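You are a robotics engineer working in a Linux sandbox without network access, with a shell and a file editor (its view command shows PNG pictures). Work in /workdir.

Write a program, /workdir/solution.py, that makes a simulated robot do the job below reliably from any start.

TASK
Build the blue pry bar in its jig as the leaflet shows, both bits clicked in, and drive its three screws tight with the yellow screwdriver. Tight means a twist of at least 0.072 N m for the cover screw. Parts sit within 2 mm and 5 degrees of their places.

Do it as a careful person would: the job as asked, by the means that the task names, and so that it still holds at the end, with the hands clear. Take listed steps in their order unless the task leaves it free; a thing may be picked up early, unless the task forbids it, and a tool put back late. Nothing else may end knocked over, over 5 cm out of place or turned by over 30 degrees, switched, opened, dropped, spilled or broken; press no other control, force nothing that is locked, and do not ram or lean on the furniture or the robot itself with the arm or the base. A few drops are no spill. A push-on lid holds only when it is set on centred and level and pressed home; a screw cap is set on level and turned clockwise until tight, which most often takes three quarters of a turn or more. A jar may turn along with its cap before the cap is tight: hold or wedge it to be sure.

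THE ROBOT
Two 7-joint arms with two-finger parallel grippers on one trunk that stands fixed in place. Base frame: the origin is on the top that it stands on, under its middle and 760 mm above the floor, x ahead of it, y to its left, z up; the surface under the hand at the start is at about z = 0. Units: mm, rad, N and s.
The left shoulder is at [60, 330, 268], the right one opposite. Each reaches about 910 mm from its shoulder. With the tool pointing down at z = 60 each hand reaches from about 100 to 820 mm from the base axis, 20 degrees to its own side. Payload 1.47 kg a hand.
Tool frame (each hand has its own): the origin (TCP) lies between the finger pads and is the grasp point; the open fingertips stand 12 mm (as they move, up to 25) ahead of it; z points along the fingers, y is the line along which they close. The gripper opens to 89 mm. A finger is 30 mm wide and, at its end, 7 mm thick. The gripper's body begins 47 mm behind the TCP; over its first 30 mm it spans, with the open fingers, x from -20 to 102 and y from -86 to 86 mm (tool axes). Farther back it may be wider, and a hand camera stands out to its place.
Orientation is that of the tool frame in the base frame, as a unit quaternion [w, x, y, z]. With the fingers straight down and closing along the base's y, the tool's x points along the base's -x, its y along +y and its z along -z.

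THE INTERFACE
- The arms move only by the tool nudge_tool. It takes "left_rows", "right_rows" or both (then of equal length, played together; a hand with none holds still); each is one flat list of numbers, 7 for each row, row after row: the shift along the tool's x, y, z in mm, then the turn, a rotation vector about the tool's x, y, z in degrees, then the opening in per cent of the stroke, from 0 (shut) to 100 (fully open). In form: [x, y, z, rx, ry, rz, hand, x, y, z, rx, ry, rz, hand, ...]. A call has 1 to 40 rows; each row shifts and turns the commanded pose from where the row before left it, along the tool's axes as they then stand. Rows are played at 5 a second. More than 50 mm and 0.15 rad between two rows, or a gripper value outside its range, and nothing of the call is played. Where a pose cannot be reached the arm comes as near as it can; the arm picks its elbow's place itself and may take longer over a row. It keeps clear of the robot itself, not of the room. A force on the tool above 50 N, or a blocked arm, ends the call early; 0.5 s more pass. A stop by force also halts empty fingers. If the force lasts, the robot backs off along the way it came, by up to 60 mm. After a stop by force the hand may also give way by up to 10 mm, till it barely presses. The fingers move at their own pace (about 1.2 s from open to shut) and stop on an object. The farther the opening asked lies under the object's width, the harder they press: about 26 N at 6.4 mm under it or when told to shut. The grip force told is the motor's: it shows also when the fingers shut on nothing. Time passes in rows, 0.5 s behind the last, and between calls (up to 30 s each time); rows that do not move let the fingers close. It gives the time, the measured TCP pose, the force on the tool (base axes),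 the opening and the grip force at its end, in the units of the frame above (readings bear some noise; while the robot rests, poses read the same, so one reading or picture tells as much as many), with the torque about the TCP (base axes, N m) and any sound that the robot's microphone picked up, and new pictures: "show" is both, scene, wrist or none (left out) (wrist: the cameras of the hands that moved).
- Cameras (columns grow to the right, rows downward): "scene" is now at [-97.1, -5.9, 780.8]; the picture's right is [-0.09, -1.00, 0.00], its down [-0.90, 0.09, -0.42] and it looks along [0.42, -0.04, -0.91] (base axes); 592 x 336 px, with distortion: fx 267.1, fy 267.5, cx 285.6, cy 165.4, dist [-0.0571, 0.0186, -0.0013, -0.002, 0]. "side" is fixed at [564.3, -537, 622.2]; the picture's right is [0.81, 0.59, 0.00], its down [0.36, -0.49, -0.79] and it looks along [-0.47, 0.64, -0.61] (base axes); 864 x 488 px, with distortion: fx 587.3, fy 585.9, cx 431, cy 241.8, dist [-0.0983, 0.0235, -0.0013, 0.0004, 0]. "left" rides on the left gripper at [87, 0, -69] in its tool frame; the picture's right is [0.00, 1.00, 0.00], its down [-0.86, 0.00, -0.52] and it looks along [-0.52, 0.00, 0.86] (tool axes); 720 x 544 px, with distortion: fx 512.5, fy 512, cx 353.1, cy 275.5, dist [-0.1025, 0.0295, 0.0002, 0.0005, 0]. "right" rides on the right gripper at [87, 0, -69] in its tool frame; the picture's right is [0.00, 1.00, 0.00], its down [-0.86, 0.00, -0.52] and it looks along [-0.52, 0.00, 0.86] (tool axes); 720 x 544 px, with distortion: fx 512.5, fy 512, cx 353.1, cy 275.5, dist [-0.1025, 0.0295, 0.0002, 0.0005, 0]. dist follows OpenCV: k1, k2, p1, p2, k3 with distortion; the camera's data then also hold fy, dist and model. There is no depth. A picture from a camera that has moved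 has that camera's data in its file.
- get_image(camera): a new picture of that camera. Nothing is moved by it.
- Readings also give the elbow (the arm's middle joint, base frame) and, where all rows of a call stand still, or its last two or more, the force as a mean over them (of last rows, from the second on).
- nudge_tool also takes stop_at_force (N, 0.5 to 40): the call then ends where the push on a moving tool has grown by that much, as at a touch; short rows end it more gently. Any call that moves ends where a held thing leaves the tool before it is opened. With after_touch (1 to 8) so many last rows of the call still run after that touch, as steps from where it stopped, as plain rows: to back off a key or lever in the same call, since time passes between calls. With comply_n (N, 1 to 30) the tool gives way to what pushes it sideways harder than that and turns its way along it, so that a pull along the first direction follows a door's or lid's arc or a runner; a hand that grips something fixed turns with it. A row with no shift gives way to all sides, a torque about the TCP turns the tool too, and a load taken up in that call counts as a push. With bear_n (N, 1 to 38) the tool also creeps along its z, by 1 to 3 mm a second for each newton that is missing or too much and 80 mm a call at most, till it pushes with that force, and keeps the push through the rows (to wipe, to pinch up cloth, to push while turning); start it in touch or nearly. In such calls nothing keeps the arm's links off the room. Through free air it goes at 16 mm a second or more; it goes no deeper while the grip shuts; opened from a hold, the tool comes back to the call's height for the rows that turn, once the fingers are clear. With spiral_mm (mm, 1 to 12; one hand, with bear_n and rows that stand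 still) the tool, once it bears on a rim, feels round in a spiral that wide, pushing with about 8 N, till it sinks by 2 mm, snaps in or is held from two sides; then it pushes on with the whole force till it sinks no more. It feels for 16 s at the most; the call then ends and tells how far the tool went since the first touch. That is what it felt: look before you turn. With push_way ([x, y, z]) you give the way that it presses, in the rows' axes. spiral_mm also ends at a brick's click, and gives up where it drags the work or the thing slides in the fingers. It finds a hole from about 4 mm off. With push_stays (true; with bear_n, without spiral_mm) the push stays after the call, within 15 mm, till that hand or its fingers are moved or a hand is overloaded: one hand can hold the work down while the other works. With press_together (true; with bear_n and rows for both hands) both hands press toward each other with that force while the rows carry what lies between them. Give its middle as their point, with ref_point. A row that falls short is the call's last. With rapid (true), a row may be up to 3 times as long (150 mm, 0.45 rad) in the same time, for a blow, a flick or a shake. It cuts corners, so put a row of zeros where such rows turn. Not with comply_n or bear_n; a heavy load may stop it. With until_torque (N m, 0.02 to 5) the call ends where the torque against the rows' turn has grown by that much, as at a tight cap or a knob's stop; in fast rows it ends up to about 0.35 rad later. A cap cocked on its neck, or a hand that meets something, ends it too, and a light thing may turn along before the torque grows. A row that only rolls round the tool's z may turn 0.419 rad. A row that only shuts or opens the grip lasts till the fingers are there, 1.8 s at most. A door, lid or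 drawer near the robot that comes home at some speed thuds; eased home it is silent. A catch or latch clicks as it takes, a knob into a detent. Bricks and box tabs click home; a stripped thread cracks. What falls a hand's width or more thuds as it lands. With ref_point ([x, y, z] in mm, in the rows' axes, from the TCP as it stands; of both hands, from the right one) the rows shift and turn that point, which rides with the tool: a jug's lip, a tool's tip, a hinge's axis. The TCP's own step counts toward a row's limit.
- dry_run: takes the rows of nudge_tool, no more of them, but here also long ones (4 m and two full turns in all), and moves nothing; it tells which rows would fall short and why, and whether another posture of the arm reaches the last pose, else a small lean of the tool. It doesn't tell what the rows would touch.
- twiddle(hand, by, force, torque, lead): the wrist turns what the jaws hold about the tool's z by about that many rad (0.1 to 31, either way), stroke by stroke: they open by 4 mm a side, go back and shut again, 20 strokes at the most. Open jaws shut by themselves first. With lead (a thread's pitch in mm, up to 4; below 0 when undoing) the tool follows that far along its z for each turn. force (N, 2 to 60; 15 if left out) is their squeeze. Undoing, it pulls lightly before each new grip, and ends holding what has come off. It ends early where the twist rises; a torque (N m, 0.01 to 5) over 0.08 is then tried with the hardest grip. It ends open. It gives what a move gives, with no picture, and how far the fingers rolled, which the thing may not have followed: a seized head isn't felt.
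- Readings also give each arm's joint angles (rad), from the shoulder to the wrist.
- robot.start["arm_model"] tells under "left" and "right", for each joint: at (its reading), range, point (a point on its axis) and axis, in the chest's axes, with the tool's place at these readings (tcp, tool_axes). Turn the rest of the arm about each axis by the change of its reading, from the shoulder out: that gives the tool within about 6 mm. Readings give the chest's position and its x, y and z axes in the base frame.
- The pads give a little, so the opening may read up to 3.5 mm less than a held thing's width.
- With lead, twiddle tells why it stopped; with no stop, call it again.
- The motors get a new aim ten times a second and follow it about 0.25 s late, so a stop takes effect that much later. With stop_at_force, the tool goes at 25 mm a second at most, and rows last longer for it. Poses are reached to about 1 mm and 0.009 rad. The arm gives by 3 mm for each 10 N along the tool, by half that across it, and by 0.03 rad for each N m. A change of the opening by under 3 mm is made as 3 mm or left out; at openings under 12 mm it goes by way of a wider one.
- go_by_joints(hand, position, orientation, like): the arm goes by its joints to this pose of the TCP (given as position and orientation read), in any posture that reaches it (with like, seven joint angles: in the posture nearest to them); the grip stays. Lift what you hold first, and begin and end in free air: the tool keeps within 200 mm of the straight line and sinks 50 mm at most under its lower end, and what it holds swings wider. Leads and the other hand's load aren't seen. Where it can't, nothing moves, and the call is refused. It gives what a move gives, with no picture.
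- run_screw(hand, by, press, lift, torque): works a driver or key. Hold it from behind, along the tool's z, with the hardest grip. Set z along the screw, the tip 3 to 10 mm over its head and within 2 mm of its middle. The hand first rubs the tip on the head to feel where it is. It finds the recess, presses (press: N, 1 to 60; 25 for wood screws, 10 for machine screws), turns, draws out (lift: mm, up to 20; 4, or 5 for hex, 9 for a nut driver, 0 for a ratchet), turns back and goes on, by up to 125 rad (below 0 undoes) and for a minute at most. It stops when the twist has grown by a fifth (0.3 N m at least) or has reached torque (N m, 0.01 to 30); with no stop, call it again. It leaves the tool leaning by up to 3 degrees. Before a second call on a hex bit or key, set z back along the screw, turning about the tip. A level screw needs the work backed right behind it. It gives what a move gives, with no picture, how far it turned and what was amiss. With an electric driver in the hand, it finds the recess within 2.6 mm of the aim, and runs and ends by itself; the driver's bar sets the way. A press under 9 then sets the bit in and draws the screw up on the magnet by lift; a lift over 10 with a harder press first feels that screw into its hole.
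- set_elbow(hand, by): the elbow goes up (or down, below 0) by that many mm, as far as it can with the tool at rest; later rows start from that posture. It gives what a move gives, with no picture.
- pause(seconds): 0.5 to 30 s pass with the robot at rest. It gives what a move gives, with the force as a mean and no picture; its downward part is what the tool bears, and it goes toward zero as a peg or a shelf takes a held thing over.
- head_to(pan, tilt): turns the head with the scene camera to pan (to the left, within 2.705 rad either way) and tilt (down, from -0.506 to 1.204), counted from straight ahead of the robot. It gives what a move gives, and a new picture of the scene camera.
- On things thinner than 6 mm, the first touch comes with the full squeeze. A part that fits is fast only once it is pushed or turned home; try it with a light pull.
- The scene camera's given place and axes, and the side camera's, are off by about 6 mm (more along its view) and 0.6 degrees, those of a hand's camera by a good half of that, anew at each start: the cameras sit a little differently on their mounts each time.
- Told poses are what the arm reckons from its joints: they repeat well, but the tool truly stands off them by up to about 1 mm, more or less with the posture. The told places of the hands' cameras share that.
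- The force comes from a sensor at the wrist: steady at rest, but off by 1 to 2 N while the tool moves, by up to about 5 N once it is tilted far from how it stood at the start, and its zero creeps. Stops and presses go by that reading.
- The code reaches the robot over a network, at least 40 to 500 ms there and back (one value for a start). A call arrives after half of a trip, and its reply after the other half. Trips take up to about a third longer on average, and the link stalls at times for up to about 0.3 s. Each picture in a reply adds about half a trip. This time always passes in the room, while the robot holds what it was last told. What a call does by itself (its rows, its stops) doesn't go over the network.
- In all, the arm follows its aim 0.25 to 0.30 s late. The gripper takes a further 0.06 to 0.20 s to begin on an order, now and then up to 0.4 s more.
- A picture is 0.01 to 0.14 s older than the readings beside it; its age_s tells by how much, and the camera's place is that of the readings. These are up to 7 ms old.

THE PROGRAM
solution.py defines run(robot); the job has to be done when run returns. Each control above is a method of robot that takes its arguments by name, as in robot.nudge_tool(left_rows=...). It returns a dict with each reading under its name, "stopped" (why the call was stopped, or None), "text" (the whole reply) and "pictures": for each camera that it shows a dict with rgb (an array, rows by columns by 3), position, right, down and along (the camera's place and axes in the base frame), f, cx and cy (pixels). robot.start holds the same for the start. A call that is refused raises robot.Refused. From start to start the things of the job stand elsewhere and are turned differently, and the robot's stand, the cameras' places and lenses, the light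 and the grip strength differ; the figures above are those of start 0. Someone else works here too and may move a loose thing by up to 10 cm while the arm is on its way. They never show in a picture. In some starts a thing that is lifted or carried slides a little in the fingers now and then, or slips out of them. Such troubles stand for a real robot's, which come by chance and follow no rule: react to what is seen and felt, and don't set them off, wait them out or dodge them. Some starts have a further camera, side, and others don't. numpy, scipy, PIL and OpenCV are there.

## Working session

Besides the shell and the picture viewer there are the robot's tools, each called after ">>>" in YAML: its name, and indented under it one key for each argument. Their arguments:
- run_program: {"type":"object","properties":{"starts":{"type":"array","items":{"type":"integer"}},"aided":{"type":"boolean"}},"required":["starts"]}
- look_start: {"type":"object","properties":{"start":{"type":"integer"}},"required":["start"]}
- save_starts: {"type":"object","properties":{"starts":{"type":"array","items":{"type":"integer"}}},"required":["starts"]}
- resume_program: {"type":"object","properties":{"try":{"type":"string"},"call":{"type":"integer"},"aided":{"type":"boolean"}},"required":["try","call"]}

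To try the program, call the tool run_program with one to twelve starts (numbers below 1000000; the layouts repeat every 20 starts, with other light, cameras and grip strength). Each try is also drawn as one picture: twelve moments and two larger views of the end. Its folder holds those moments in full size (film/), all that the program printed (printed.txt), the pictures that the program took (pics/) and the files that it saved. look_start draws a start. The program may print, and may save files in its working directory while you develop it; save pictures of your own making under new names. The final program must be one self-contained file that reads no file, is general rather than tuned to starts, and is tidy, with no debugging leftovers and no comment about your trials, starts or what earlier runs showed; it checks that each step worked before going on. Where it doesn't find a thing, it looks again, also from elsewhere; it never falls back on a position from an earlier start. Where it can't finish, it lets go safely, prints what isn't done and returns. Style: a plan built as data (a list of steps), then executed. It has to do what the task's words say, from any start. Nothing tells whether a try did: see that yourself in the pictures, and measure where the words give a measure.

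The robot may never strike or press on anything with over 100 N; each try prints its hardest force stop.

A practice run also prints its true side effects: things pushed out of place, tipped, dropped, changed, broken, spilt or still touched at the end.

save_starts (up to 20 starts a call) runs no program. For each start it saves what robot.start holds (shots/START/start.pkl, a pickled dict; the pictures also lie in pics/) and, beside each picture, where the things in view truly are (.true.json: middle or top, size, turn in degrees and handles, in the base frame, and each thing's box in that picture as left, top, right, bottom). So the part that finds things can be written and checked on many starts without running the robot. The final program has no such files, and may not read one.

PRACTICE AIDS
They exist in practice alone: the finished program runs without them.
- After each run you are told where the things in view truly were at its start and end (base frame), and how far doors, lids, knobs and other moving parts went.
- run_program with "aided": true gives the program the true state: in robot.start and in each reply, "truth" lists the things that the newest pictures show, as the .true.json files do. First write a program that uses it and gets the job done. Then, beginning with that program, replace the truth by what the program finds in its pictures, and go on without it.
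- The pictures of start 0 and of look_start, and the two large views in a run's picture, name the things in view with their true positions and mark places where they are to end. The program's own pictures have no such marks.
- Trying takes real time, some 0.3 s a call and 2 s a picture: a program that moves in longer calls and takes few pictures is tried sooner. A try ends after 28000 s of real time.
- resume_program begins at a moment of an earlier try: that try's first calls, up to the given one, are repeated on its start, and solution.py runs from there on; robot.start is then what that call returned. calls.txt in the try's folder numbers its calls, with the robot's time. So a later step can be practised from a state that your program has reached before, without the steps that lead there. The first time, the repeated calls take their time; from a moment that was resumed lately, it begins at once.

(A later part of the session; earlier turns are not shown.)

```bash
cd /workdir; cat dev/m_motion.py; sed -n 1,330p dev/m_job.py
```

```text
# ---------------------------------------------------------------- moving a hand

class Trouble(Exception):
    """A step did not work."""


FLIP = np.diag([1., -1., -1.])
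SHOULDERS = {'left': np.array([60., 330., 268.]), 'right': np.array([60., -330., 268.])}
MOUNT = pose((87, 0, -69), rot('y', -31.17) @ rot('z', 90))
STROKE = 88.9
HAND_CORNERS = [(x, side * y, z) for x, y, z in ((-15, 25, 25), (15, 25, 25), (-20, 86, -47), (20, 86, -47), (102, 25, -47))
                for side in (-1, 1)]
LANDING = np.diag([.35] * 3 + [.13] * 3) ** 2


def pointing_down(yaw, lean=0.):
    """Tool axes with the camera toward yaw; lean swings the fingers toward that side."""
    return rot('z', yaw) @ rot('y', -lean) @ FLIP


def heading(R):
    """The yaw of pointing_down that is nearest to these tool axes."""
    _, _, z, w = Rotation.from_matrix(R @ FLIP).as_quat()
    return wrap(np.degrees(2 * np.arctan2(z, w)))


class Hand:
    """One arm. Rows count from the commanded pose, which is not told, so it is kept here as aim.

    load names the thing in its fingers, held is that thing's pose in the tool frame, source the pose it lay at.
    """

    def __init__(self, robot, name):
        self.robot, self.name, self.shoulder = robot, name, SHOULDERS[name]
        self.side = 1 if name == 'left' else -1
        self.mount, self.tint, self.opening = MOUNT, None, STROKE
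        self.load = self.held = self.source = None
        self.parked, self.leaflet = False, np.inf
        self.read(robot.start)
        self.reset()

    def read(self, reply):
        w, x, y, z = reply[self.name + '_orientation']
        self.at = pose(reply[self.name + '_position'], Rotation.from_quat([x, y, z, w]).as_matrix())
        self.gap = reply[self.name + '_finger_gap']
        self.force = np.array(reply[self.name + '_wrist_force'])
        self.joints = np.array(reply[self.name + '_joint angles'])
        self.reply = reply

    def radius(self, p):
        return float(norm((p - self.shoulder)[:2]))

    def station(self, way, radius, z):
        """The pose, fingers down, at this bearing toward the hand's own side and this radius from its shoulder."""
        return flat(*self.shoulder[:2], z, way * self.side) @ pose((radius, 0, 0), FLIP)

    def twist(self, T):
        """How far the camera's side is turned from pointing away from the shoulder."""
        return wrap(heading(T[:3, :3]) - bearing(T[:3, 3] - self.shoulder))

    def room(self, *poses):
        """About how many mm the arm has to spare at the worst of these poses."""
        spare = []
        for T in poses:
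            tcp, body, wrist, camera = carry(T, [(0, 0, 0), (0, 0, -130), (0, 0, -247), (102, 0, -69)])
            x, _, z = carry(T, HAND_CORNERS).T
            other = (body - self.shoulder * (1, -1, 1))[:2]
            spare += [self.radius(body) - np.interp(tcp[2], (45, 105, 210), (194, 178, 154)),
                      self.radius(wrist) - np.interp(wrist[2], (190, 290, 457), (215, 185, 150)),
                      norm(other) - np.interp(abs(other[1]), (15, 70), (169, 144)) - np.interp(tcp[2], (105, 210), (0, 28)),
                      (self.leaflet + .72 * z - x).min(),
                      min(norm((camera - self.shoulder * (1, y, 1))[:2]) for y in (-1, 1)) - 110,
                      norm(camera[:2]) - 100, norm(body[:2]) - 125, 715 - self.radius(wrist), 2 * (168 - abs(self.twist(T))),
                      640 - np.hypot(self.radius(wrist) - 76, wrist[2] - self.shoulder[2])]
        return float(min(spare))

    def posture(self, T):
        """Joint angles near those that reach T with the elbow up."""
        out = T[:3, 3] - 247 * T[:3, 2] - self.shoulder
        r, z = norm(out[:2]) - 76, out[2]
        d = np.clip(np.hypot(r, z), 150, 640)
        lift = np.pi / 2 - np.arctan2(z, r) - np.arccos((297.7 ** 2 + d * d - 351.2 ** 2) / (2 * 297.7 * d)) - .177
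        bend = np.arccos((d * d - 297.7 ** 2 - 351.2 ** 2) / (2 * 297.7 * 351.2)) + .4
        roll = np.radians(np.clip(self.twist(T), -170, 170))
        return [float(a) for a in (-self.side * np.radians(bearing(out)), lift, 0, bend, 0, np.pi - lift - bend, self.side * roll)]

    def path(self, A, B, step=45., swing=8.):
        """Poses on the straight way from A to B, turning the way round that the wrist allows."""
        ends = [bearing(T[:3, 3] - self.shoulder) + self.twist(T) for T in (A, B)]
        if abs(ends[1] - ends[0]) > 345:
            ends[1] = ends[0] + wrap(ends[1] - ends[0])
        first, last = (rot('z', -h) @ T[:3, :3] for h, T in zip(ends, (A, B)))
        tilt, shift = turn_of(last @ first.T), B[:3, 3] - A[:3, 3]
        n = int(np.ceil(max(1, norm(shift) / step, (abs(ends[1] - ends[0]) + norm(tilt)) / swing)))
        return [pose(A[:3, 3] + shift * t, rot('z', ends[0] + (ends[1] - ends[0]) * t) @ turn(tilt * t) @ first)
                for t in np.arange(1, n + 1) / n]

    def rows(self, start, poses):
        rows = []
        for T in poses:
            D = inv(start) @ T
            rows += [*D[:3, 3], *turn_of(D[:3, :3]), 100 * self.opening / STROKE]
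            start = T
        return {self.name + '_rows': [float(v) for v in rows]}

    def play(self, poses, free=True, **options):
        """Plays up to 40 poses and says whether the last was reached; free means that nothing is touched."""
        start, goal = self.aim, poses[-1]
        self.read(self.robot.nudge_tool(**self.rows(start, poses), **options))
        stopped = self.reply['stopped'] or 'out of reach' in self.reply['text']
        if stopped:
            way = unit(goal[:3, 3] - start[:3, 3])
            goal = pose(way * ((self.at - goal)[:3, 3] @ way)) @ goal
            self.doubt[:3, :3] += 2 * np.outer(way, way)
        self.follow(goal, free and not stopped)
        if 'now the measured' in self.reply['text']:
            self.reset()
        return not stopped

    def follow(self, goal, weigh):
        """Takes goal as the new aim; a Kalman filter mends it from where the tool came to rest."""
        shift = (goal - self.aim)[:3, 3]
        F = np.eye(6)
        F[:3, 3:] = np.radians(np.cross(np.eye(3), shift)).T
        self.aim, self.doubt = goal, F @ self.doubt @ F.T + LANDING / 300
        miss = np.r_[(self.at - goal)[:3, 3], turn_of(self.at[:3, :3] @ goal[:3, :3].T)]
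        if norm(miss[:3]) > 3 or norm(miss[3:]) > 1.5:
            self.reset()
        elif weigh and norm(shift) > 1:
            gain = self.doubt @ np.linalg.inv(self.doubt + LANDING)
            self.doubt = self.doubt - gain @ self.doubt
            mend = gain @ miss
            self.aim = pose(goal[:3, 3] + mend[:3], turn(mend[3:]) @ goal[:3, :3])

    def reset(self):
        self.aim, self.doubt = self.at, 2 * LANDING

    def go(self, *goals, step=45., swing=8., **options):
        """Goes through these poses in straight lines."""
        poses = []
        for goal in goals:
            poses += self.path(poses[-1] if poses else self.aim, goal, step, swing)
        poses.append(poses[-1])
        while poses:
            part, poses = poses[:40], poses[40:]
            if not self.play(part, **({} if poses else options)):
                raise Trouble(f'the {self.name} hand stopped short: {self.reply["stopped"] or "out of reach"}')

    def feel(self, goal, force, step=1.2):
        """Goes slowly toward goal until it touches something; gives how many mm short it came to rest."""
        shift = goal[:3, 3] - self.aim[:3, 3]
        self.play(self.path(self.aim, goal, max(step, norm(shift) / 38)) + [goal], False, stop_at_force=force)
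        return float((goal - self.at)[:3, 3] @ unit(shift))

    def land(self, goal, point, within):
        """Rises a little and comes down again, till this point of the tool is so near its place at goal."""
        for _ in range(8):
            miss = (carry(goal, point) - carry(self.at, point)) * (1, 1, 0)
            if norm(miss) < within:
                return
            aim = pose(.7 * miss) @ self.aim
            self.go(raised(aim, 2), aim)

    def swing_to(self, T):
        """Goes to T by the joints, elbow up; for high, free air only."""
        x, y, z, w = Rotation.from_matrix(T[:3, :3]).as_quat()
        self.read(self.robot.go_by_joints(hand=self.name, position=[float(v) for v in T[:3, 3]],
                                          orientation=[float(v) for v in (w, x, y, z)], like=self.posture(T)))
        self.reset()

    def unwind(self):
        """Rolls the wrist half way back from wherever a turn has left it."""
        roll = self.side * np.degrees(self.joints[6]) / 2
        self.play([self.aim @ pose(R=rot('z', roll * t)) for t in (.2, .4, .6, .8, 1, 1)])

    def grip(self, opening):
        self.opening = opening
        self.play([self.aim] * 2, False)

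    def let_go(self, margin):
        self.grip(min(self.gap + margin, STROKE))
        self.load = None

    def view(self):
        return View(self.reply['pictures'][self.name], self.at, self.gap, self.mount, self.tint)

    def look(self, *goals):
        self.go(*goals or [self.aim], show='wrist')
        return self.view()


# ---------------------------------------------------------------- the job

class Part:
    """How a part is handled.

    seat: its pose in the bar's frame; onto: the parts that it is lined up with; hold: where along it and how high
    the fingertips go; width: what they grip; drop: how far over its seat it is let go; lead: how far over its seat
    it may first touch; rests: the heights at which a small part lies on the bench, on the board or in its holder.
    """

    def __init__(self, kind, seat, onto, hold, width, drop, lead, rests=()):
        self.kind, self.shape, self.seat, self.onto = kind, SHAPES[kind], seat, onto
        self.hold, self.width, self.drop, self.lead, self.rests = hold, width, drop, lead, rests

    def grasp(self, yaw):
        return pose((self.hold[0], 0, self.hold[1] + finger_reach(self.width)), pointing_down(yaw))


PARTS = {
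    'back plate': Part('back plate', flat(0, 0, 0), (), (0, -3), 22, 0., 7.5),
    'core': Part('core', flat(0, 0, 4), ('back plate',), (8, -2), 22, 2., 11.3),
    'red bit': Part('red bit', flat(POCKETS[0], 0, 13), ('core',), (-3, -3.8), 7.3, .8, 1.5, (3.2, 11.2, 19.2)),
    'green bit': Part('green bit', flat(POCKETS[1], 0, 13, 180), ('core',), (-3, -3.8), 7.3, .8, 1.5, (3.2, 11.2, 19.2)),
    'cover plate': Part('cover plate', flat(0, 0, 10), ('back plate', 'core'), (0, -2.3), 22, 2.3, 5.3),
    'clip': Part('clip', flat(PINS[0], 0, 13), ('cover plate', 'core', 'back plate'), (14, .8), 11.6, 0., 2.6, (0, 8, 16)),
    'rear screw': Part('screw', flat(SCREW_HOLES[0], 0, 5), ('cover plate', 'clip'), (0, 9.5), 8.8, 1.5, 9.5, (0, 10)),
    'middle screw': Part('screw', flat(SCREW_HOLES[1], 0, 5), ('cover plate', 'core'), (0, 9.5), 8.8, 1., 8, (0, 10)),
    'front screw': Part('screw', flat(SCREW_HOLES[2], 0, 5), ('cover plate', 'core'), (0, 9.5), 8.8, 1., 8, (0, 10)),
}
BAR = pose((-13.4, 0, 22))
CLICK_DEPTH, BIT_AIM = 4.6, -.25
PECKS = [(0, 0), (0, 0), (1.1, 0), (-1.1, 0), (0, 1), (0, -1), (2.2, 0), (-2.2, 0)]
BENCH = (60, 420, -560, 380)
STATIONS = [(-45, 325), (45, 330), (128, 450)]
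LEVELS = {'jig': [0], 'screwdriver': [15.5], 'screw': [16, 25]}
CARRY, TRAVEL, HIGH = 82., 105., 390.
DRIVER_GRASPS = {'left': pose((84, 0, 14), pointing_down(0)), 'right': pose((42, 0, 14), pointing_down(0)),
                 'butt': pose((30, 0, 0), rot('y', 90) @ rot('z', 180))}
DRIVER_WIDTH, DRIVER_HEIGHT = 31., 240.
MEETING = np.array([270., 0., 190.])
TWIST = .12


def at_height(T, z):
    return raised(T, z - T[2, 3])


def levelled(T):
    return flat(*T[:3, 3], bearing(T[:3, 0]))


def around(T, reach):
    return (T[0, 3] - reach, T[0, 3] + reach, T[1, 3] - reach, T[1, 3] + reach)


def apart(A, B):
    return float(norm((A - B)[:2, 3]))


def from_jig(jig, points):
    """How far these points lie from the jig's foot, seen from above."""
    return norm((abs(carry(inv(jig), points)[..., :2]) - (110, 33)).clip(0))


def driver_outline(T):
    """Points along the lying screwdriver, and the room that it and the fingers at its neck need there."""
    return [(carry(T, (x, 0, 0)), 22 if x < 65 else 34 if x < 105 else 9) for x in range(0, 205, 10)]


def need(condition, trouble):
    if not condition:
        raise Trouble(trouble)


class Job:
    def __init__(self, robot):
        self.left, self.right = Hand(robot, 'left'), Hand(robot, 'right')
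        self.robot, self.hand = robot, None
        self.surveyed, self.surveys, self.emptied = [], 0, {}
        self.jig, self.built, self.slid = None, {}, np.zeros(3)
        self.tried, self.missed, self.turned, self.driver_home = [], [], {}, None

    # ---- hands

    def free_hands(self):
        return [hand for hand in (self.left, self.right) if not hand.load]

    def other(self, hand):
        return self.left if hand is self.right else self.right

    def swing_by(self, hand, stations):
        """Rises and swings round the shoulder, elbow up."""
        if hand.aim[2, 3] < HIGH - 90:
            inward = unit((hand.shoulder - hand.aim[:3, 3]) * (1, 1, 0)) * max(0, hand.radius(hand.aim[:3, 3]) - 540)
            hand.go(at_height(hand.aim, max(hand.aim[2, 3], CARRY)), at_height(pose(inward) @ hand.aim, HIGH - 60))
        for way, radius in stations:
            hand.swing_to(hand.station(way, radius, HIGH))

    def park(self, hand):
        """Takes the hand out of the other's way; with the screwdriver in it, it stays low over the bench."""
        if hand is self.hand:
            self.hand = None
        if hand.load and not hand.parked:
            hand.go(at_height(hand.aim, DRIVER_HEIGHT), hand.station(30, 310, DRIVER_HEIGHT), step=30)
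        elif not hand.parked:
            way = hand.side * bearing(hand.aim[:3, 3] - hand.shoulder)
            self.swing_by(hand, [s for s in STATIONS if s[0] > way - 30])
        hand.parked = True

    def use(self, hand):
        """Parks the other hand and brings this one over the bench."""
        if hand is not self.hand:
            self.park(self.other(hand))
            if not hand.load:
                self.swing_by(hand, STATIONS[hand.parked::-1])
            self.hand, hand.parked = hand, False

    def travel(self, T, height=TRAVEL):
        """Poses that lead to T over everything on the bench."""
        aim = self.hand.aim
        return at_height(aim, max(aim[2, 3], height)), at_height(T, max(T[2, 3], height)), T

    def beside(self, T, by):
        """T shifted along the line of its fingers, to the side where the arm has more room."""
        return max((T @ pose((0, y, 0)) for y in (-by, by)), key=self.hand.room)

    # ---- looking

    def survey(self):
        """Pictures of the whole bench, from other places each time."""
        hand = self.hand
        x, y = [(290, -40), (290, -40), (260, 10), (305, -10), (270, -65)][self.surveys % 5]
        self.surveys += 1
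        hand.opening = 0 if hand.load else STROKE
        places = [pose((x, y + dy * hand.side, 320), pointing_down(180, 25)) for dy in (225, 40, -145)]
        if hand.aim[2, 3] < DRIVER_HEIGHT:
            hand.go(at_height(hand.aim, DRIVER_HEIGHT if hand.load else 200))
        hand.swing_to(places[0])
        self.surveyed, self.emptied = [hand.look(T) for T in places], {}
        for view in self.surveyed if hand.load else ():
            view.blinds.append((SHAPES[hand.load], view.tool @ hand.held))
        return self.surveyed

    def check_camera(self, name):
        """Measures how the hand's camera is mounted and how it shows colours."""
        hand = getattr(self, name)
        self.use(hand)
        views = self.survey()
        mount, share = calibrate(views)
        dbg('calibrated', hand.name, share, inv(MOUNT) @ mount)
        need(share > .4, f'the {name} camera does not show its fingers')
        hand.mount, hand.tint = mount, tint_of(views)
        for view in views:
            view.camera, view.tint = view.tool @ hand.mount, hand.tint
        self.left.leaflet = self.right.leaflet = find_leaflet(views)
        dbg('leaflet', hand.leaflet)

    def overview(self):
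        self.use(self.hand or self.right)
        return self.surveyed or self.survey()

    def assembly(self, without=None):
        """The jig with all that is in it, as one shape."""
        shape = Shape()
        shape.spots = SHAPES['jig'].spots
        shape.add(SHAPES['jig'], np.eye(4))
        for name, T in self.built.items():
            if name != without:
                shape.add(PARTS[name].shape, T)
            if name in ('core', 'cover plate'):
                shape.spots = [(colour, carry(T, spots)) for colour, spots in SHAPES[name].spots] + shape.spots[-1:]
        return shape

    def sighted(self, kind, views, area=BENCH):
        """Where a loose thing of this kind may be, as (score, pose); what several pictures show comes first."""
        levels = LEVELS.get(kind, [6, 18, 34])
        area = (area[0], min(area[1], self.right.leaflet - 5), *area[2:])
        if kind == 'screw':
            found = [find_heads(view, area, levels) for view in views]
        else:
            shape = self.assembly() if kind == 'jig' else SHAPES[kind]
            found = [find_shape(view, shape, area, levels) for view in views]
        placed = [T for name, seat in self.built.items() if PARTS[name].kind == kind
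                  for T in (self.jig @ seat, self.emptied.get(name, self.jig @ seat))]
        ranked = [(score + sum(max([s * np.exp(-(norm((U - T)[:3, 3]) / 7) ** 2) for s, U in others], default=0)
                               for others in found), T)
                  for score, T in sum(found, []) if all(apart(T, P) > 14 for P in placed)]
        return distinct(sorted(((score / 2, T) for score, T in ranked), key=lambda f: -f[0]), 6, 14)

    def sight(self, kind):
        """As sighted, in the survey; where that shows nothing clearly, the other hand looks as well."""
        found = self.sighted(kind, self.overview())
        if not found or found[0][0] < .5:
            self.use(self.other(self.hand))
            found = sorted(found + self.sighted(kind, self.survey()), key=lambda f: -f[0])
        dbg(kind, 'survey', *sum(found[:4], ()))
        need(found and found[0][0] > .2, f'the {kind} is not in sight')
        return found

    def find_jig(self):
        views = self.overview()
        found = self.sighted('jig', views)
        if self.jig is not None:
            found = sorted(found + [settle(view, self.assembly(), self.jig) for view in views], key=lambda f: -f[0])
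        dbg('jig', *sum(found[:2], ()))
        need(found and found[0][0] > .5, 'the jig is not in sight')
        self.jig = at_height(levelled(found[0][1]), 0)

    def see_jig(self, views, others=()):
        """Measures the jig again near its last place."""
        whole = self.assembly()
        T = views[-1].search(whole, self.jig, offsets((5, .7), (5, .7), None, None, None, (2, .5)), 2, others)[0]
        T, share = refine(views, whole, at_height(levelled(T), 0), (3, 3, 1.5, .2, .2, 2), others)
        dbg('  jig', share, T)
        need(share > .35, 'the jig is not where it was')
        self.jig = T

    # ---- making room

    def seat(self, name):
        """Where the part is to go, by the parts that it is lined up with."""
        part = PARTS[name]
        seats = [self.built[n] @ inv(PARTS[n].seat) @ part.seat for n in part.onto] or [BAR @ part.seat]
        return self.jig @ flat(*np.mean(seats, 0)[:2, 3], (BAR @ part.seat)[2, 3], bearing(np.mean(seats, 0)[:3, 0]))

    def ways(self, name, T, jig):
        """Each way to take the part at T and set it in: (mm to spare, hand, its pose, the grasp in its frame)."""
        part = PARTS[name]
        sources = [flat(*T[:3, 3], yaw) for yaw in (0, 90, 180, 270)] if part.kind == 'screw' else [levelled(T)]
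        return [(hand.room(S @ grasp, jig @ BAR @ part.seat @ grasp), hand, S, grasp)
                for hand in (self.left, self.right) for S in sources for grasp in map(part.grasp, (0, 180))]

    def obstacles(self, with_driver):
        """Points on the bench that the jig must keep away from, and by how much."""
        views = self.overview()
        things = [(p, 8) for p in find_board(views, BENCH)]
        things += [(T[:3, 3], 22) for score, T in self.sighted('screw', views) if score > .6]
        things += [((self.right.leaflet, y, 0), 25) for y in range(BENCH[2], BENCH[3], 10)]
        for _, T in self.sighted('screwdriver', views)[:with_driver]:
            things += driver_outline(T)
        points, margins = map(np.array, zip(*things))
        clear = from_jig(self.jig, points) > 0
        return points[clear], margins[clear]

    def free_shift(self, spare, obstacles):
        """The shortest slide of the jig that leaves the arms some room and brings it no nearer to anything."""
        points, margins = obstacles
        least = np.minimum(margins, from_jig(self.jig, points) - 2)
        for shift in sorted(offsets((120, 4), (120, 4), None, None, None, None)[:, :3], key=norm):
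            if spare(pose(shift) @ self.jig, 5) and all((from_jig(pose(t * shift) @ self.jig, points) >= least).all()
                                                        for t in (1, .75, .5, .25)):
                return shift

    def make_room(self, name=None, T=None):
        """Slides the jig, if need be, to where the screws and this part can be brought over their seats."""
        at_source = name and max(hand.room(S @ grasp) for _, hand, S, grasp in self.ways(name, T, self.jig))

        def spare(jig, margin):
            holes = carry(jig @ BAR, [(x, 0, 0) for x in SCREW_HOLES])
            nearest = min(norm((holes - centre)[:, :2]).min() - radius for centre, radius in
                          ((self.right.shoulder, 165), (self.left.shoulder, 220), (np.zeros(3), 135)))
            return nearest > margin and (not name or max(w[0] for w in self.ways(name, T, jig)) > min(margin / 2, at_source - 1))

        for _ in range(4):
            if spare(self.jig, 0):
                return
            obstacles = self.obstacles(True)
            shift = self.free_shift(spare, obstacles)
            dbg('shift', shift)
            if shift is None:
                need(self.free_shift(spare, self.obstacles(False)) is not None, 'there is no room to work at the jig')
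                self.set_driver_aside()
            else:
                self.slide_jig(shift, obstacles[0])
        raise Trouble('the jig does not come to where there is room')

    def slide_jig(self, shift, points):
        """Grips the jig across its foot and slides it along the bench."""
        def merit(way):
            hand, x, lean, grasp = way
            ends = [T @ grasp for T in (self.jig, pose(shift) @ self.jig)]
            beside = np.vstack([carry(T, [(dx, y, 18) for dx in (-12, 12) for y in (-48, 48)]) for T in ends])
            clear = norm(beside[:, None, :2] - points[:, :2]).min()
            return min(hand.room(*ends), 20) + min(clear, 25) - .1 * abs(x) - .2 * lean + 3 * (hand is self.hand)

        hand, _, _, grasp = max(((hand, x, lean, pose((x, 0, 5 + .26 * lean), pointing_down(yaw, lean)) @ pose((0, 0, -finger_reach(66))))
                                 for hand in self.free_hands() for x in (-92, -50, 0, 50, 92)
                                 for lean in (0, 20) for yaw in (0, 180)), key=merit)
        self.use(hand)
        dbg('slide', hand.name, grasp, hand.room(self.jig @ grasp))
        hand.opening = STROKE
        self.see_jig([hand.look(*self.travel(raised(self.jig @ grasp, 70)))])
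        goal = levelled(self.jig) @ grasp
        hand.opening = 80
        hand.go(raised(goal, 25))
        need(hand.feel(goal, 5, 2) < 3, 'a finger met something beside the jig')
        hand.grip(0)
        need(abs(hand.gap - 65) < 4, 'the fingers missed the jig')
        start = hand.at
        hand.go(raised(hand.aim, 3.5), step=1.8)
        short = hand.feel(pose(shift) @ hand.aim, 20, 2.5)
        dbg('  slid', short, hand.force, hand.gap, hand.reply['stopped'])
        hand.go(at_height(hand.aim, start[2, 3] + .5), step=1.8)
        moved_by = (hand.at - start)[:3, 3] * (1, 1, 0)
        self.jig, self.slid = pose(moved_by) @ self.jig, self.slid + moved_by
        hand.grip(80)
        hand.go(raised(hand.aim, 25), step=8)
        hand.opening = STROKE
        self.see_jig([hand.look(raised(hand.aim, 45))])
        need(short < max(10, norm(shift) / 2), 'the jig met something')

    def slide_jig_back(self):
        """Undoes the jig's slide where that was long or took it to the screwdriver's place."""
        in_the_way = self.driver_home is not None and any(from_jig(self.jig, p) < room - 4
                                                          for p, room in driver_outline(self.driver_home))
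        if norm(self.slid) > (12 if in_the_way else 35):
            self.slide_jig(-self.slid, self.obstacles(not self.right.load)[0])

    # ---- parts

    def choose(self, name, T):
        """The way to handle the part that has room, sees the bar, clears the jig and has not failed yet."""
        def merit(way):
            room, hand, S, grasp = way
            inward = -(PARTS[name].seat @ grasp)[0, 0] * PARTS[name].seat[0, 3] / 10
            tips = carry(S @ grasp, [(x, y, 25) for x in (-15, 15) for y in (-17, 17)])
            failed = sum(n == name and h is hand and angle(R[:3, 0], (S @ grasp)[:3, 0]) < 30 for n, h, R in self.tried)
            twist = abs(hand.twist(self.seat(name) @ grasp))
```

```bash
cd /workdir; sed -n 330,816p dev/m_job.py
```

```text
            twist = abs(hand.twist(self.seat(name) @ grasp))
            return (min(room, 25) + 8 * (hand is self.hand) + inward + 2 * min(from_jig(self.jig, tips).min(), 6)
                    - twist / 20 - 9 * failed)

        _, hand, S, grasp = max(self.ways(name, T, self.jig), key=merit)
        self.use(hand)
        return S, grasp

    def locate(self, name):
        """Finds the part and looks at it closely from two sides; gives its pose and the grasp in its frame."""
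        part = PARTS[name]
        round_ = part.kind == 'screw'
        found = self.sight(part.kind)
        T = max(found, key=lambda f: f[0] * .5 ** sum(kind == part.kind and apart(U, f[1]) < 12 for kind, U in self.missed))[1]
        self.missed.append((part.kind, T))
        for _ in range(3):
            self.make_room(name, T)
            aimed, grasp = self.choose(name, T)
            hand = self.hand
            dbg('  hand', hand.name, heading((aimed @ grasp)[:3, :3]), hand.room(aimed @ grasp, self.seat(name) @ grasp))
            hand.opening = STROKE
            over = at_height(aimed @ grasp @ pose((10 if part.width > 20 else -30, 0, 0)), TRAVEL)
            first = hand.look(*self.travel(self.beside(over, 40)))
            found = self.sighted(part.kind, [first], around(T, 110 if part.width > 20 else 60))
            dbg('  first', *sum(found[:2], ()))
            need(found and found[0][0] > .3, f'the {name} is not where it was')
            T = max(found, key=lambda f: f[0] * (1.5 if round_ and apart(f[1], aimed) < 16 else 1))[1]
            T = pose(T[:3, 3], aimed[:3, :3]) if round_ else T
            if apart(T, aimed) < 20 and angle(T[:3, 0], aimed[:3, 0]) < 20:
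                break
        self.tried.append((name, hand, T @ grasp))
        hand.opening = part.width + 20
        second = hand.look(raised(levelled(T) @ grasp, 35))
        sight = unit(first.camera[:3, 3] - T[:3, 3])
        shape, sigma = (SHAPES['head'], (3, 3, 3, .01, .01, .01)) if round_ else (part.shape, (3, 3, 3, 1, 3 if part.width > 20 else .01, 3))
        T, share = max((refine([first, second], shape, pose(sight * d) @ T, sigma) for d in steps(20, 2)), key=lambda t: t[1])
        dbg('  second', share, T)
        need(share > .35, f'the {name} is not where it was')
        self.missed.pop()
        rest = min(part.rests, key=lambda z: abs(z - T[2, 3]), default=np.inf)
        if abs(rest - T[2, 3]) < 3.2:
            sight = second.camera[:3, 3] - T[:3, 3]
            T = refine([first, second], shape, pose(sight * (rest - T[2, 3]) / sight[2]) @ T, (3, 3, .25, *sigma[3:]))[0]
            dbg('  rests', T)
        return (levelled(T) if angle(T[:3, 2], UP) < 2.5 else T), grasp

    def pick_up(self, name, T, goal, width, margin):
        """Comes down over the thing at T, grips it and lifts it a little."""
        hand = self.hand
        hand.opening = width + margin
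        hand.go(raised(goal, 16))
        short = hand.feel(goal, 4)
        need(short < 3.5, f'a finger met something at the {name}')
        held = inv(hand.at) @ T
        hand.grip(0)
        dbg('  gripped', short, hand.gap, hand.force)
        need(abs(hand.gap - width) < max(2.2, width / 8), f'the fingers missed the {name}')
        held[1, 3] = 0
        hand.load, hand.held, hand.source = name, held, T
        hand.go(raised(hand.aim, 15), step=5)

    def see_held(self, view):
        """Measures how the part sits in the fingers."""
        hand, part = self.hand, PARTS[self.hand.load]
        need(abs(hand.gap - part.width) < 2.2, f'the {hand.load} has left the fingers')
        if 'bit' in part.kind:
            shift, share = band_shift(view, part.kind.split()[0], view.tool @ hand.held)
            T = view.tool @ hand.held @ pose((shift, 0, 0))
        else:
            sigma = (3, .5, .5, .5, 1, 1) if part.width > 20 else (3, .5, .3, .5, .5, .01 if part.kind == 'screw' else 1)
            T = view.search(part.shape, view.tool @ hand.held, offsets((8, .3), (.6, .3), None, None, None, None), 1)[0]
            T, share = refine([view], part.shape, T, sigma, reaches=(3, 2, 2))
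        dbg('  held', share, inv(hand.held) @ inv(view.tool) @ T, hand.gap)
        need(share > (.15 if 'bit' in part.kind else .3), f'the {hand.load} has turned in the fingers')
        hand.held = inv(view.tool) @ T

    def set_in(self, name):
        """Lowers the part into its seat; where it meets a rim, looks again and tries a little to the side."""
        part, hand = PARTS[name], self.hand
        drift = np.zeros(3)
        hand.go(*self.travel(raised(self.seat(name) @ inv(hand.held), 30), CARRY), step=30)
        for x, y in PECKS:
            view = hand.look(raised(self.seat(name) @ inv(hand.held), part.lead + 16))
            self.see_held(view)
            self.see_jig([view], [(part.shape, view.tool @ hand.held)])
            goal = pose(-drift) @ self.seat(name) @ pose((x + BIT_AIM * ('bit' in name), y, 0)) @ inv(hand.held)
            hand.go(raised(goal, part.lead + 3))
            dbg('  hover off', inv(raised(goal, part.lead + 3)) @ hand.at)
            short = hand.feel(raised(goal, part.drop - .5), 3.5)
            dbg('  short', short, hand.force, hand.reply['stopped'], inv(goal) @ hand.at)
            if short < (4 if part.kind == 'screw' else 1.9):
                hand.let_go(8)
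                hand.go(raised(hand.aim, 20), step=7)
                return
            drift = (hand.at - goal)[:3, 3] * (.8, .8, 0)
            early = (hand.at - goal)[2, 3] - part.lead
            if part.kind == 'screw' and abs(early) < 3.5:
                hand.held = hand.held @ pose((0, 0, -early))
        raise Trouble(f'the {name} does not go into its seat')

    def grasp_at(self, name, T):
        """The part's grasp at T that has room and needs the least turn from where the hand is."""
        hand = self.hand
        return max((T @ PARTS[name].grasp(yaw) for yaw in (0, 180)), key=lambda G: hand.room(G) - angle(G[:3, 0], hand.aim[:3, 0]))

    def over(self, name):
        """A pose from which the hand's camera sees the part's seat well."""
        return at_height(self.grasp_at(name, self.seat(name)) @ pose((0 if PARTS[name].width > 20 else -25, 0, 0)), TRAVEL - 10)

    def check(self, name):
        """Looks from two sides whether the part sits where it should, and notes its place."""
        part, hand, over = PARTS[name], self.hand, self.over(name)
        hand.opening = STROKE
        views = [hand.look(*self.travel(self.beside(over, 45), CARRY)), hand.look(over)]
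        self.built[name] = inv(self.jig) @ self.seat(name)
        try:
            self.see_jig(views)
            rest = [(self.assembly(name), self.jig)]
            sigma = (1.5, 1.5, 2, .01, .01, .01) if part.kind == 'screw' else (1.5, 1.5, 2, 1, 1, 2)
            T, share = max((refine(views, part.shape, raised(self.jig @ self.built[name], dz), sigma, rest) for dz in (0, 2, 4)),
                           key=lambda t: t[1])
            off = inv(self.seat(name)) @ T
            dbg('  placed', share, off, inv(self.jig @ BAR @ part.seat) @ T)
            need(share > .3 and norm(off[:2, 3]) < 1.9 and abs(off[2, 3]) < (3.5 if part.width < 10 else 1.8)
                 and norm(turn_of(off[:3, :3])) < 5, f'the {name} is not in its seat')
        finally:
            del self.built[name]
        self.built[name] = flat(*(inv(self.jig) @ T)[:2, 3], (BAR @ part.seat)[2, 3], bearing((inv(self.jig) @ T)[:3, 0]))

    def fit(self, name):
        part = PARTS[name]
        T, grasp = self.locate(name)
        goal = T @ grasp
        if name == 'back plate' and abs(T[2, 3] - 16) > 1.5:
            goal = raised(goal, 2.7)
        self.pick_up(name, T, goal, part.width, 10)
        self.emptied[name] = T
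        self.set_in(name)
        self.check(name)

    def bit_offset(self, name):
        """How far the bit lies toward its tip from the middle of its pocket, by its band and the pocket's dots."""
        self.hand.opening = STROKE
        view = self.hand.look(*self.travel(self.over(name), CARRY))
        self.see_jig([view])
        colour, seat = name.split()[0], self.seat(name)
        return (colour_middle(view, colour, seat @ pose((-3.05, 0, 3.2)), 6, (-1, 0, 1))
                - colour_middle(view, colour, seat @ pose((0, 0, -3)), 4.5, (-8.3, -7.6, -6.9, 6.9, 7.6, 8.3)))

    def shift_bit(self, name, by):
        """Takes the bit where it lies on its pocket and sets it down so much nearer its tip."""
        part, hand, seat = PARTS[name], self.hand, self.seat(name)
        goal = raised(self.grasp_at(name, seat), part.drop)
        hand.opening = part.width + 10
        hand.go(raised(goal, 25), raised(goal, 8))
        need(hand.feel(raised(goal, -1), 3.5) < 3.5, f'a finger met something at the {name}')
        hand.grip(0)
        dbg('  regrip', hand.gap, inv(goal) @ hand.at)
        start = hand.at
        if hand.gap > 3:
            hand.land(pose(by * seat[:3, 0]) @ hand.at, np.zeros(3), .3)
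        dbg('  shifted', by, hand.gap, (hand.at - start)[:3, 3] @ seat[:3, :3])
        hand.let_go(8)
        hand.go(raised(hand.aim, 20), step=7)

    def press_bit(self, name):
        """Presses on the bit with the shut fingertips; says whether it clicked."""
        hand = self.hand
        top = self.seat(name) @ pose((-2, 0, 3.2 + finger_reach(0)))
        goal = pose(top[:3, 3], self.grasp_at(name, top)[:3, :3])
        hand.opening = 0
        hand.go(raised(goal, 25))
        hand.grip(0)
        hand.go(raised(goal, 4))
        for force in (15, 26):
            hand.feel(raised(goal, -CLICK_DEPTH - 2 - .4 * force), force)
            clicked = 'snap' in hand.reply['text']
            dbg('  press', hand.force, inv(goal) @ hand.at, hand.reply['stopped'], clicked)
            if clicked:
                break
        hand.go(raised(goal, 25), step=8)
        return clicked

    def click(self, name):
        """Centres the bit on its pocket and presses it home."""
        for _ in range(4):
            off = self.bit_offset(name) - BIT_AIM
            dbg('  offset', off)
            if -.8 < off < .55:
                break
            self.shift_bit(name, -off)
        if not self.press_bit(name):
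            self.shift_bit(name, -1.2)
            need(self.press_bit(name), f'the {name} does not click in')
        self.built[name] = inv(self.jig) @ raised(self.seat(name), -CLICK_DEPTH)

    # ---- handing over

    def meeting(self, giver, grasp):
        """The giver's pose at which both hands lean toward the thing, each from its own side."""
        K = giver.held @ grasp
        spread = angle(K[:3, 2], UP)
        poses = [pose(R=pointing_down(yaw * giver.side, -spread / 2) @ rot('z', -side))
                 for yaw in (80, 90, 100) for side in ([bearing(K[:3, 2])] if spread < 135 else (0, 180))]
        poses = [pose(MEETING - carry(G, K[:3, 3] / 2)) @ G for G in poses]
        return max(((min(giver.room(G), self.other(giver).room(G @ K)), G) for G in poses), key=lambda m: m[0])

    def hand_over(self, grasp, width, measure):
        """Passes what the working hand holds to the other; measure gives its pose from the two hands' pictures."""
        giver, taker = self.hand, self.other(self.hand)
        room, offer = self.meeting(giver, grasp)
        dbg('meeting', giver.name, room, offer)
        clear = max(giver.aim[2, 3], 130)
        giver.go(at_height(giver.aim, clear), pose((*offer[:2, 3], clear), pointing_down(heading(offer[:3, :3]))), offer, step=30)
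        goal = giver.at @ giver.held @ grasp
        try:
            self.swing_by(taker, STATIONS[1:2])
            taker.parked, taker.opening = False, width + 28
            taker.swing_to(pose((290, 210 * taker.side, 300), pointing_down(heading(goal[:3, :3]))))
            taker.go(goal @ pose((0, 0, -80)))
            thing = measure(giver, taker, grasp)
            goal = thing @ grasp
            taker.go(goal @ pose((0, 0, -40)))
            need(taker.feel(goal, 5, 2) < 4, f'a finger met the {giver.load}')
            held = inv(taker.at) @ thing
            taker.grip(0)
            dbg('  taken', taker.gap, taker.force)
            need(abs(taker.gap - width) < 1.5 + width / 8, f'the fingers missed the {giver.load}')
            held[1, 3] = 0
            taker.load, taker.held, taker.source = giver.load, held, giver.source
            self.hand = taker
        finally:
            free = self.other(self.hand)
            free.let_go(26)
            free.go(free.aim @ pose((0, 0, -80)), step=15)
            self.park(free)
        taker.go(pose((*taker.aim[:2, 3], DRIVER_HEIGHT), pointing_down(heading(taker.aim[:3, :3]))), step=20)

    def lay_down(self, T):
        """Lays what the working hand holds at T."""
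        hand = self.hand
        goal = T @ inv(hand.held)
        hand.go(*self.travel(raised(goal, 14), 80 if hand.load == 'screwdriver' else CARRY), step=25)
        hand.feel(raised(goal, -2), 3.5)
        hand.let_go(14 if hand.load == 'screwdriver' else 8)
        hand.go(raised(hand.aim, 30), step=8)
        self.surveyed = []

    # ---- the screwdriver

    def driving(self):
        """Whether the right hand holds the screwdriver along its fingers."""
        return self.right.load == 'screwdriver' and self.right.held[2, 0] > .7

    def lift_driver(self, hands):
        """Picks the screwdriver up from above, with the first of these hands that reaches it."""
        T = at_height(levelled(self.sight('screwdriver')[0][1]), 16)
        hand = next((h for h in hands if h.room(T @ DRIVER_GRASPS[h.name]) > 0), hands[-1])
        shape, grasp = SHAPES['screwdriver'], DRIVER_GRASPS[hand.name]
        self.use(hand)
        hand.opening = STROKE
        first = hand.look(*self.travel(self.beside(at_height(T @ pose((54, 0, 0), FLIP), 150), 30)))
        found = self.sighted('screwdriver', [first], around(T, 250))
        dbg('  first', *sum(found[:2], ()))
        need(found and found[0][0] > .2, 'the screwdriver is not where it was')
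        hand.opening = 52
        second = hand.look(at_height(levelled(found[0][1]) @ pose((34, 0, 0), FLIP), 80))
        T, share = refine([first, second], shape, found[0][1], (3, 3, 3, .01, 3, 3))
        dbg('  second', share, T)
        need(share > .25, 'the screwdriver is not where it was')
        hand.go(raised(levelled(T) @ grasp, 50))
        self.surveyed = []
        self.pick_up('screwdriver', T, levelled(T) @ grasp, DRIVER_WIDTH, 14)
        if self.driver_home is None:
            self.driver_home = T

    def set_driver_aside(self):
        """Lays the screwdriver on bare bench to the right of the work."""
        hand, grasp = self.right, DRIVER_GRASPS['right']
        self.use(hand)
        hand.opening = STROKE
        views = [hand.look(*self.travel(pose((280, y, 320), pointing_down(-90, 25)))) for y in (-300, -440, -580)]
        clearance = bare_bench(views, (100, 440, -640, -300))

        def room(T):
            return min(hand.room(T @ grasp) + 10, *(min(clearance(p), from_jig(self.jig, p)) - r for p, r in driver_outline(T)[:11]))

        place = max((flat(x, y, 16) for x in range(150, 220, 10) for y in range(-510, -380, 5)), key=room)
        dbg('aside', place, room(place))
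        need(room(place) > 0, 'there is no place to lay the screwdriver aside')
        self.lift_driver([hand])
        self.lay_down(place)

    def see_driver(self, giver, taker, grasp):
        """The offered screwdriver's pose, as seen by the hand that has it across its fingers or is about to."""
        hand = taker if self.driving() else giver
        shape, view, T = SHAPES['screwdriver'], hand.look(), giver.at @ giver.held
        others = [(fingers(self.other(hand).gap), self.other(hand).at)]
        start = view.search(shape, T, offsets((12, 1.5), (2, 1), (3, 1.5), None, (6, 1.5), None), 3, others)[0]
        T, share = max((refine([view], shape, T, (4, 1.5, 1.5, .01, 2, 1), others, (6, 4, 3, 2, 2), S) for S in (T, start)),
                       key=lambda t: t[1])
        dbg('  driver', share, inv(giver.at @ giver.held) @ T)
        need(share > .2, 'the screwdriver is not in the fingers')
        return T

    def pass_driver_back(self):
        """Hands the screwdriver from the right hand to the left, which grips it clear of the other's fingers."""
        self.use(self.right)
        fingertips = carry(inv(self.right.held), (0, 0, 25))[0]
        self.hand_over(pose((max(0, fingertips - 62), 0, 0)) @ DRIVER_GRASPS['left'], DRIVER_WIDTH, self.see_driver)

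    def take_driver(self):
        """Gets the screwdriver into the right hand, along its fingers, or back to its place there if it has crept."""
        if self.driving():
            tip = carry(self.right.held, (DRIVER_LENGTH, 0, 0))
            if tip[2] > 152 and norm(tip[:2]) < 18:
                return self.use(self.right)
            self.pass_driver_back()
        elif not self.left.load:
            self.lift_driver([self.left, self.right])
        if self.hand is self.right:
            half_turn = pose(R=rot('x', 180))
            self.hand_over(half_turn @ DRIVER_GRASPS['left'], DRIVER_WIDTH, self.see_driver)
            self.left.held = self.left.held @ half_turn
        self.hand_over(DRIVER_GRASPS['butt'], DRIVER_WIDTH, self.see_driver)

    def note_tip(self, tip):
        """Takes the screwdriver to run from between the pads to this point of the tool frame."""
        axis = unit(tip)
        self.right.held = pose(tip - DRIVER_LENGTH * axis, turn(np.degrees(np.cross(UP, axis))) @ DRIVER_GRASPS['butt'][:3, :3].T)

    def sighting(self, point, tip, distance):
        """The right hand's pose at which its camera sees this point in line with the tip, so far behind it."""
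        hand = self.right
        R = pointing_down(bearing(point - hand.shoulder))
        return pose(point - R @ (tip + distance * unit(tip - hand.mount[:3, 3])), R)

    def see_tip(self):
        """Where the screwdriver's point is in the tool frame, from its outline against the bare top of the jig."""
        hand = self.right
        tip = carry(hand.held, (DRIVER_LENGTH, 0, 0))
        for _ in range(3):
            over = self.sighting(carry(self.jig, (-18, 22, 16)), tip, 45)
            view = hand.look(*self.travel(over, over[2, 3]))
            need(hand.gap > DRIVER_WIDTH - 6, 'the screwdriver has left the fingers')
            T = view.search(SHAPES['tip'], view.tool @ pose(tip * UP), offsets((28, .4), (4, .4), None, None, None, None), 1)[0]
            T, share = refine([view], SHAPES['tip'], T, (1, 1, .01, .01, .01, .01), reaches=(2, 2))
            dbg('  tip', share, (inv(view.tool) @ T)[:3, 3], tip)
            need(share > .4, "the screwdriver's point is not in sight")
            last, tip = tip, (inv(view.tool) @ T)[:3, 3]
            self.note_tip(tip)
            self.see_jig([view], [(SHAPES['screwdriver'], view.tool @ hand.held)])
            if norm(tip - last) < 5:
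                break
        return tip

    def aim_at(self, name):
        """Brings the point over the screw: it goes along the camera's line of sight to the head, so a touch tells its depth."""
        hand, tip = self.right, self.see_tip()

        def before(distance):
            return self.sighting(carry(self.jig @ self.built[name], (0, 0, 15 - min(3, self.turned[name] / 8))), tip, distance)

        view = hand.look(before(20))
        self.see_jig([view], [(SHAPES['screwdriver'], view.tool @ hand.held)])
        hand.go(before(14))
        hand.land(before(14), tip, .6)
        beyond = 26 - hand.feel(before(-26), 3.5)
        dbg('  touched', beyond, hand.force, carry(inv(hand.at) @ before(0), tip))
        need(hand.reply['stopped'], f'the screwdriver does not meet the {name}')
        tip = tip - beyond * unit(tip - hand.mount[:3, 3])
        self.note_tip(tip)
        hand.go(raised(before(0), 7))
        hand.land(raised(before(0), 7), tip, .7)

    def drive(self, name):
        """Turns the screw till the twist is reached, and aims afresh to feel that it holds."""
        hand, stops = self.right, 0
        self.turned.setdefault(name, 0)
        for _ in range(9):
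            self.take_driver()
            self.aim_at(name)
            reply = self.robot.run_screw(hand='right', by=60, press=10, lift=4, torque=TWIST)
            hand.read(reply)
            hand.reset()
            dbg('  turned', reply['turned'], reply['stopped'], carry(hand.at @ hand.held, (DRIVER_LENGTH, 0, 0)), angle(hand.at[:3, 2], -UP), hand.gap)
            self.turned[name] += reply['turned']
            hand.go(raised(hand.aim, 22), step=6)
            hand.unwind()
            tight = 'twist has grown' in (reply['stopped'] or '')
            stops = stops + 1 if tight and reply['turned'] < 1.5 else int(tight)
            if stops == (2 if self.turned[name] > 15 else 4):
                return
        raise Trouble(f'the {name} does not come tight')

    def return_driver(self):
        """Lays the screwdriver where it was found, and looks whether it lies there."""
        for _ in range(3 if self.driver_home is not None else 0):
            if self.driving():
                self.pass_driver_back()
            elif not self.left.load:
                off = inv(self.driver_home) @ self.sight('screwdriver')[0][1]
                dbg('  home', off)
                if norm(carry(off, (100, 0, 0))[:2] - (100, 0)) < 25 and abs(bearing(off[:3, 0])) < 15:
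                    return
                self.lift_driver([self.left, self.right])
            self.lay_down(self.driver_home)
        need(self.driver_home is None, 'the screwdriver does not stay in its place')

    def clear_hands(self):
        for hand in (self.left, self.right):
            self.park(hand)

    # ---- after trouble

    def recover(self):
        """Puts down what is still held, unless it is the screwdriver ready for work, and finds the jig afresh."""
        hand = self.hand
        if hand and hand.load:
            hand.grip(0)
        if hand and hand.load and hand.gap < 3:
            hand.load = None
        if hand and not hand.load:
            hand.let_go(8)
            hand.go(raised(hand.aim, 30), step=8)
        elif hand and not self.driving() and hand.room(hand.source @ inv(hand.held)) > -15:
            self.lay_down(hand.source)
        self.surveyed = []
        if self.right.tint is not None:
            self.find_jig()


PLAN = [
    ('check the left camera', Job.check_camera, 'left'),
    ('check the right camera', Job.check_camera, 'right'),
    ('find the jig', Job.find_jig),
    ('make room at the jig', Job.make_room),
    ('lay the back plate in the jig', Job.fit, 'back plate'),
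    ('set the core over the pins', Job.fit, 'core'),
    ('lay the red bit in the rear pocket', Job.fit, 'red bit'),
    ('click the red bit in', Job.click, 'red bit'),
    ('lay the green bit in the front pocket', Job.fit, 'green bit'),
    ('click the green bit in', Job.click, 'green bit'),
    ('set the cover plate over the pins', Job.fit, 'cover plate'),
    ('set the clip on the rear pin', Job.fit, 'clip'),
    ('set the rear screw in its hole', Job.fit, 'rear screw'),
    ('set the middle screw in its hole', Job.fit, 'middle screw'),
    ('set the front screw in its hole', Job.fit, 'front screw'),
    ('drive the rear screw tight', Job.drive, 'rear screw'),
    ('drive the middle screw tight', Job.drive, 'middle screw'),
    ('drive the front screw tight', Job.drive, 'front screw'),
]
TIDYING = [
    ('slide the jig back', Job.slide_jig_back),
    ('put the screwdriver back', Job.return_driver),
    ('take the hands clear', Job.clear_hands),
]
TRIES = 5


def carry_out(job, action, *args):
    """Tries a step a few times; gives what stood in its way, or None once it has worked."""
    trouble = None
    for _ in range(TRIES):
        try:
            if trouble:
                job.recover()
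            action(job, *args)
            return None
        except (Trouble, job.robot.Refused) as error:
            trouble = error
            dbg('TROUBLE', error)
    return trouble


def run(robot):
    job, undone = Job(robot), []
    for plan in (PLAN, TIDYING):
        for n, (what, *step) in enumerate(plan):
            trouble = carry_out(job, *step)
            if trouble:
                print(f'Could not {what}: {trouble}.')
                undone += [what] if plan is TIDYING else [later for later, *_ in plan[n:]]
                if plan is PLAN:
                    carry_out(job, Job.recover)
                    break
    print('Not done: ' + '; '.join(undone) + '.' if undone else 'The pry bar is built.')
```

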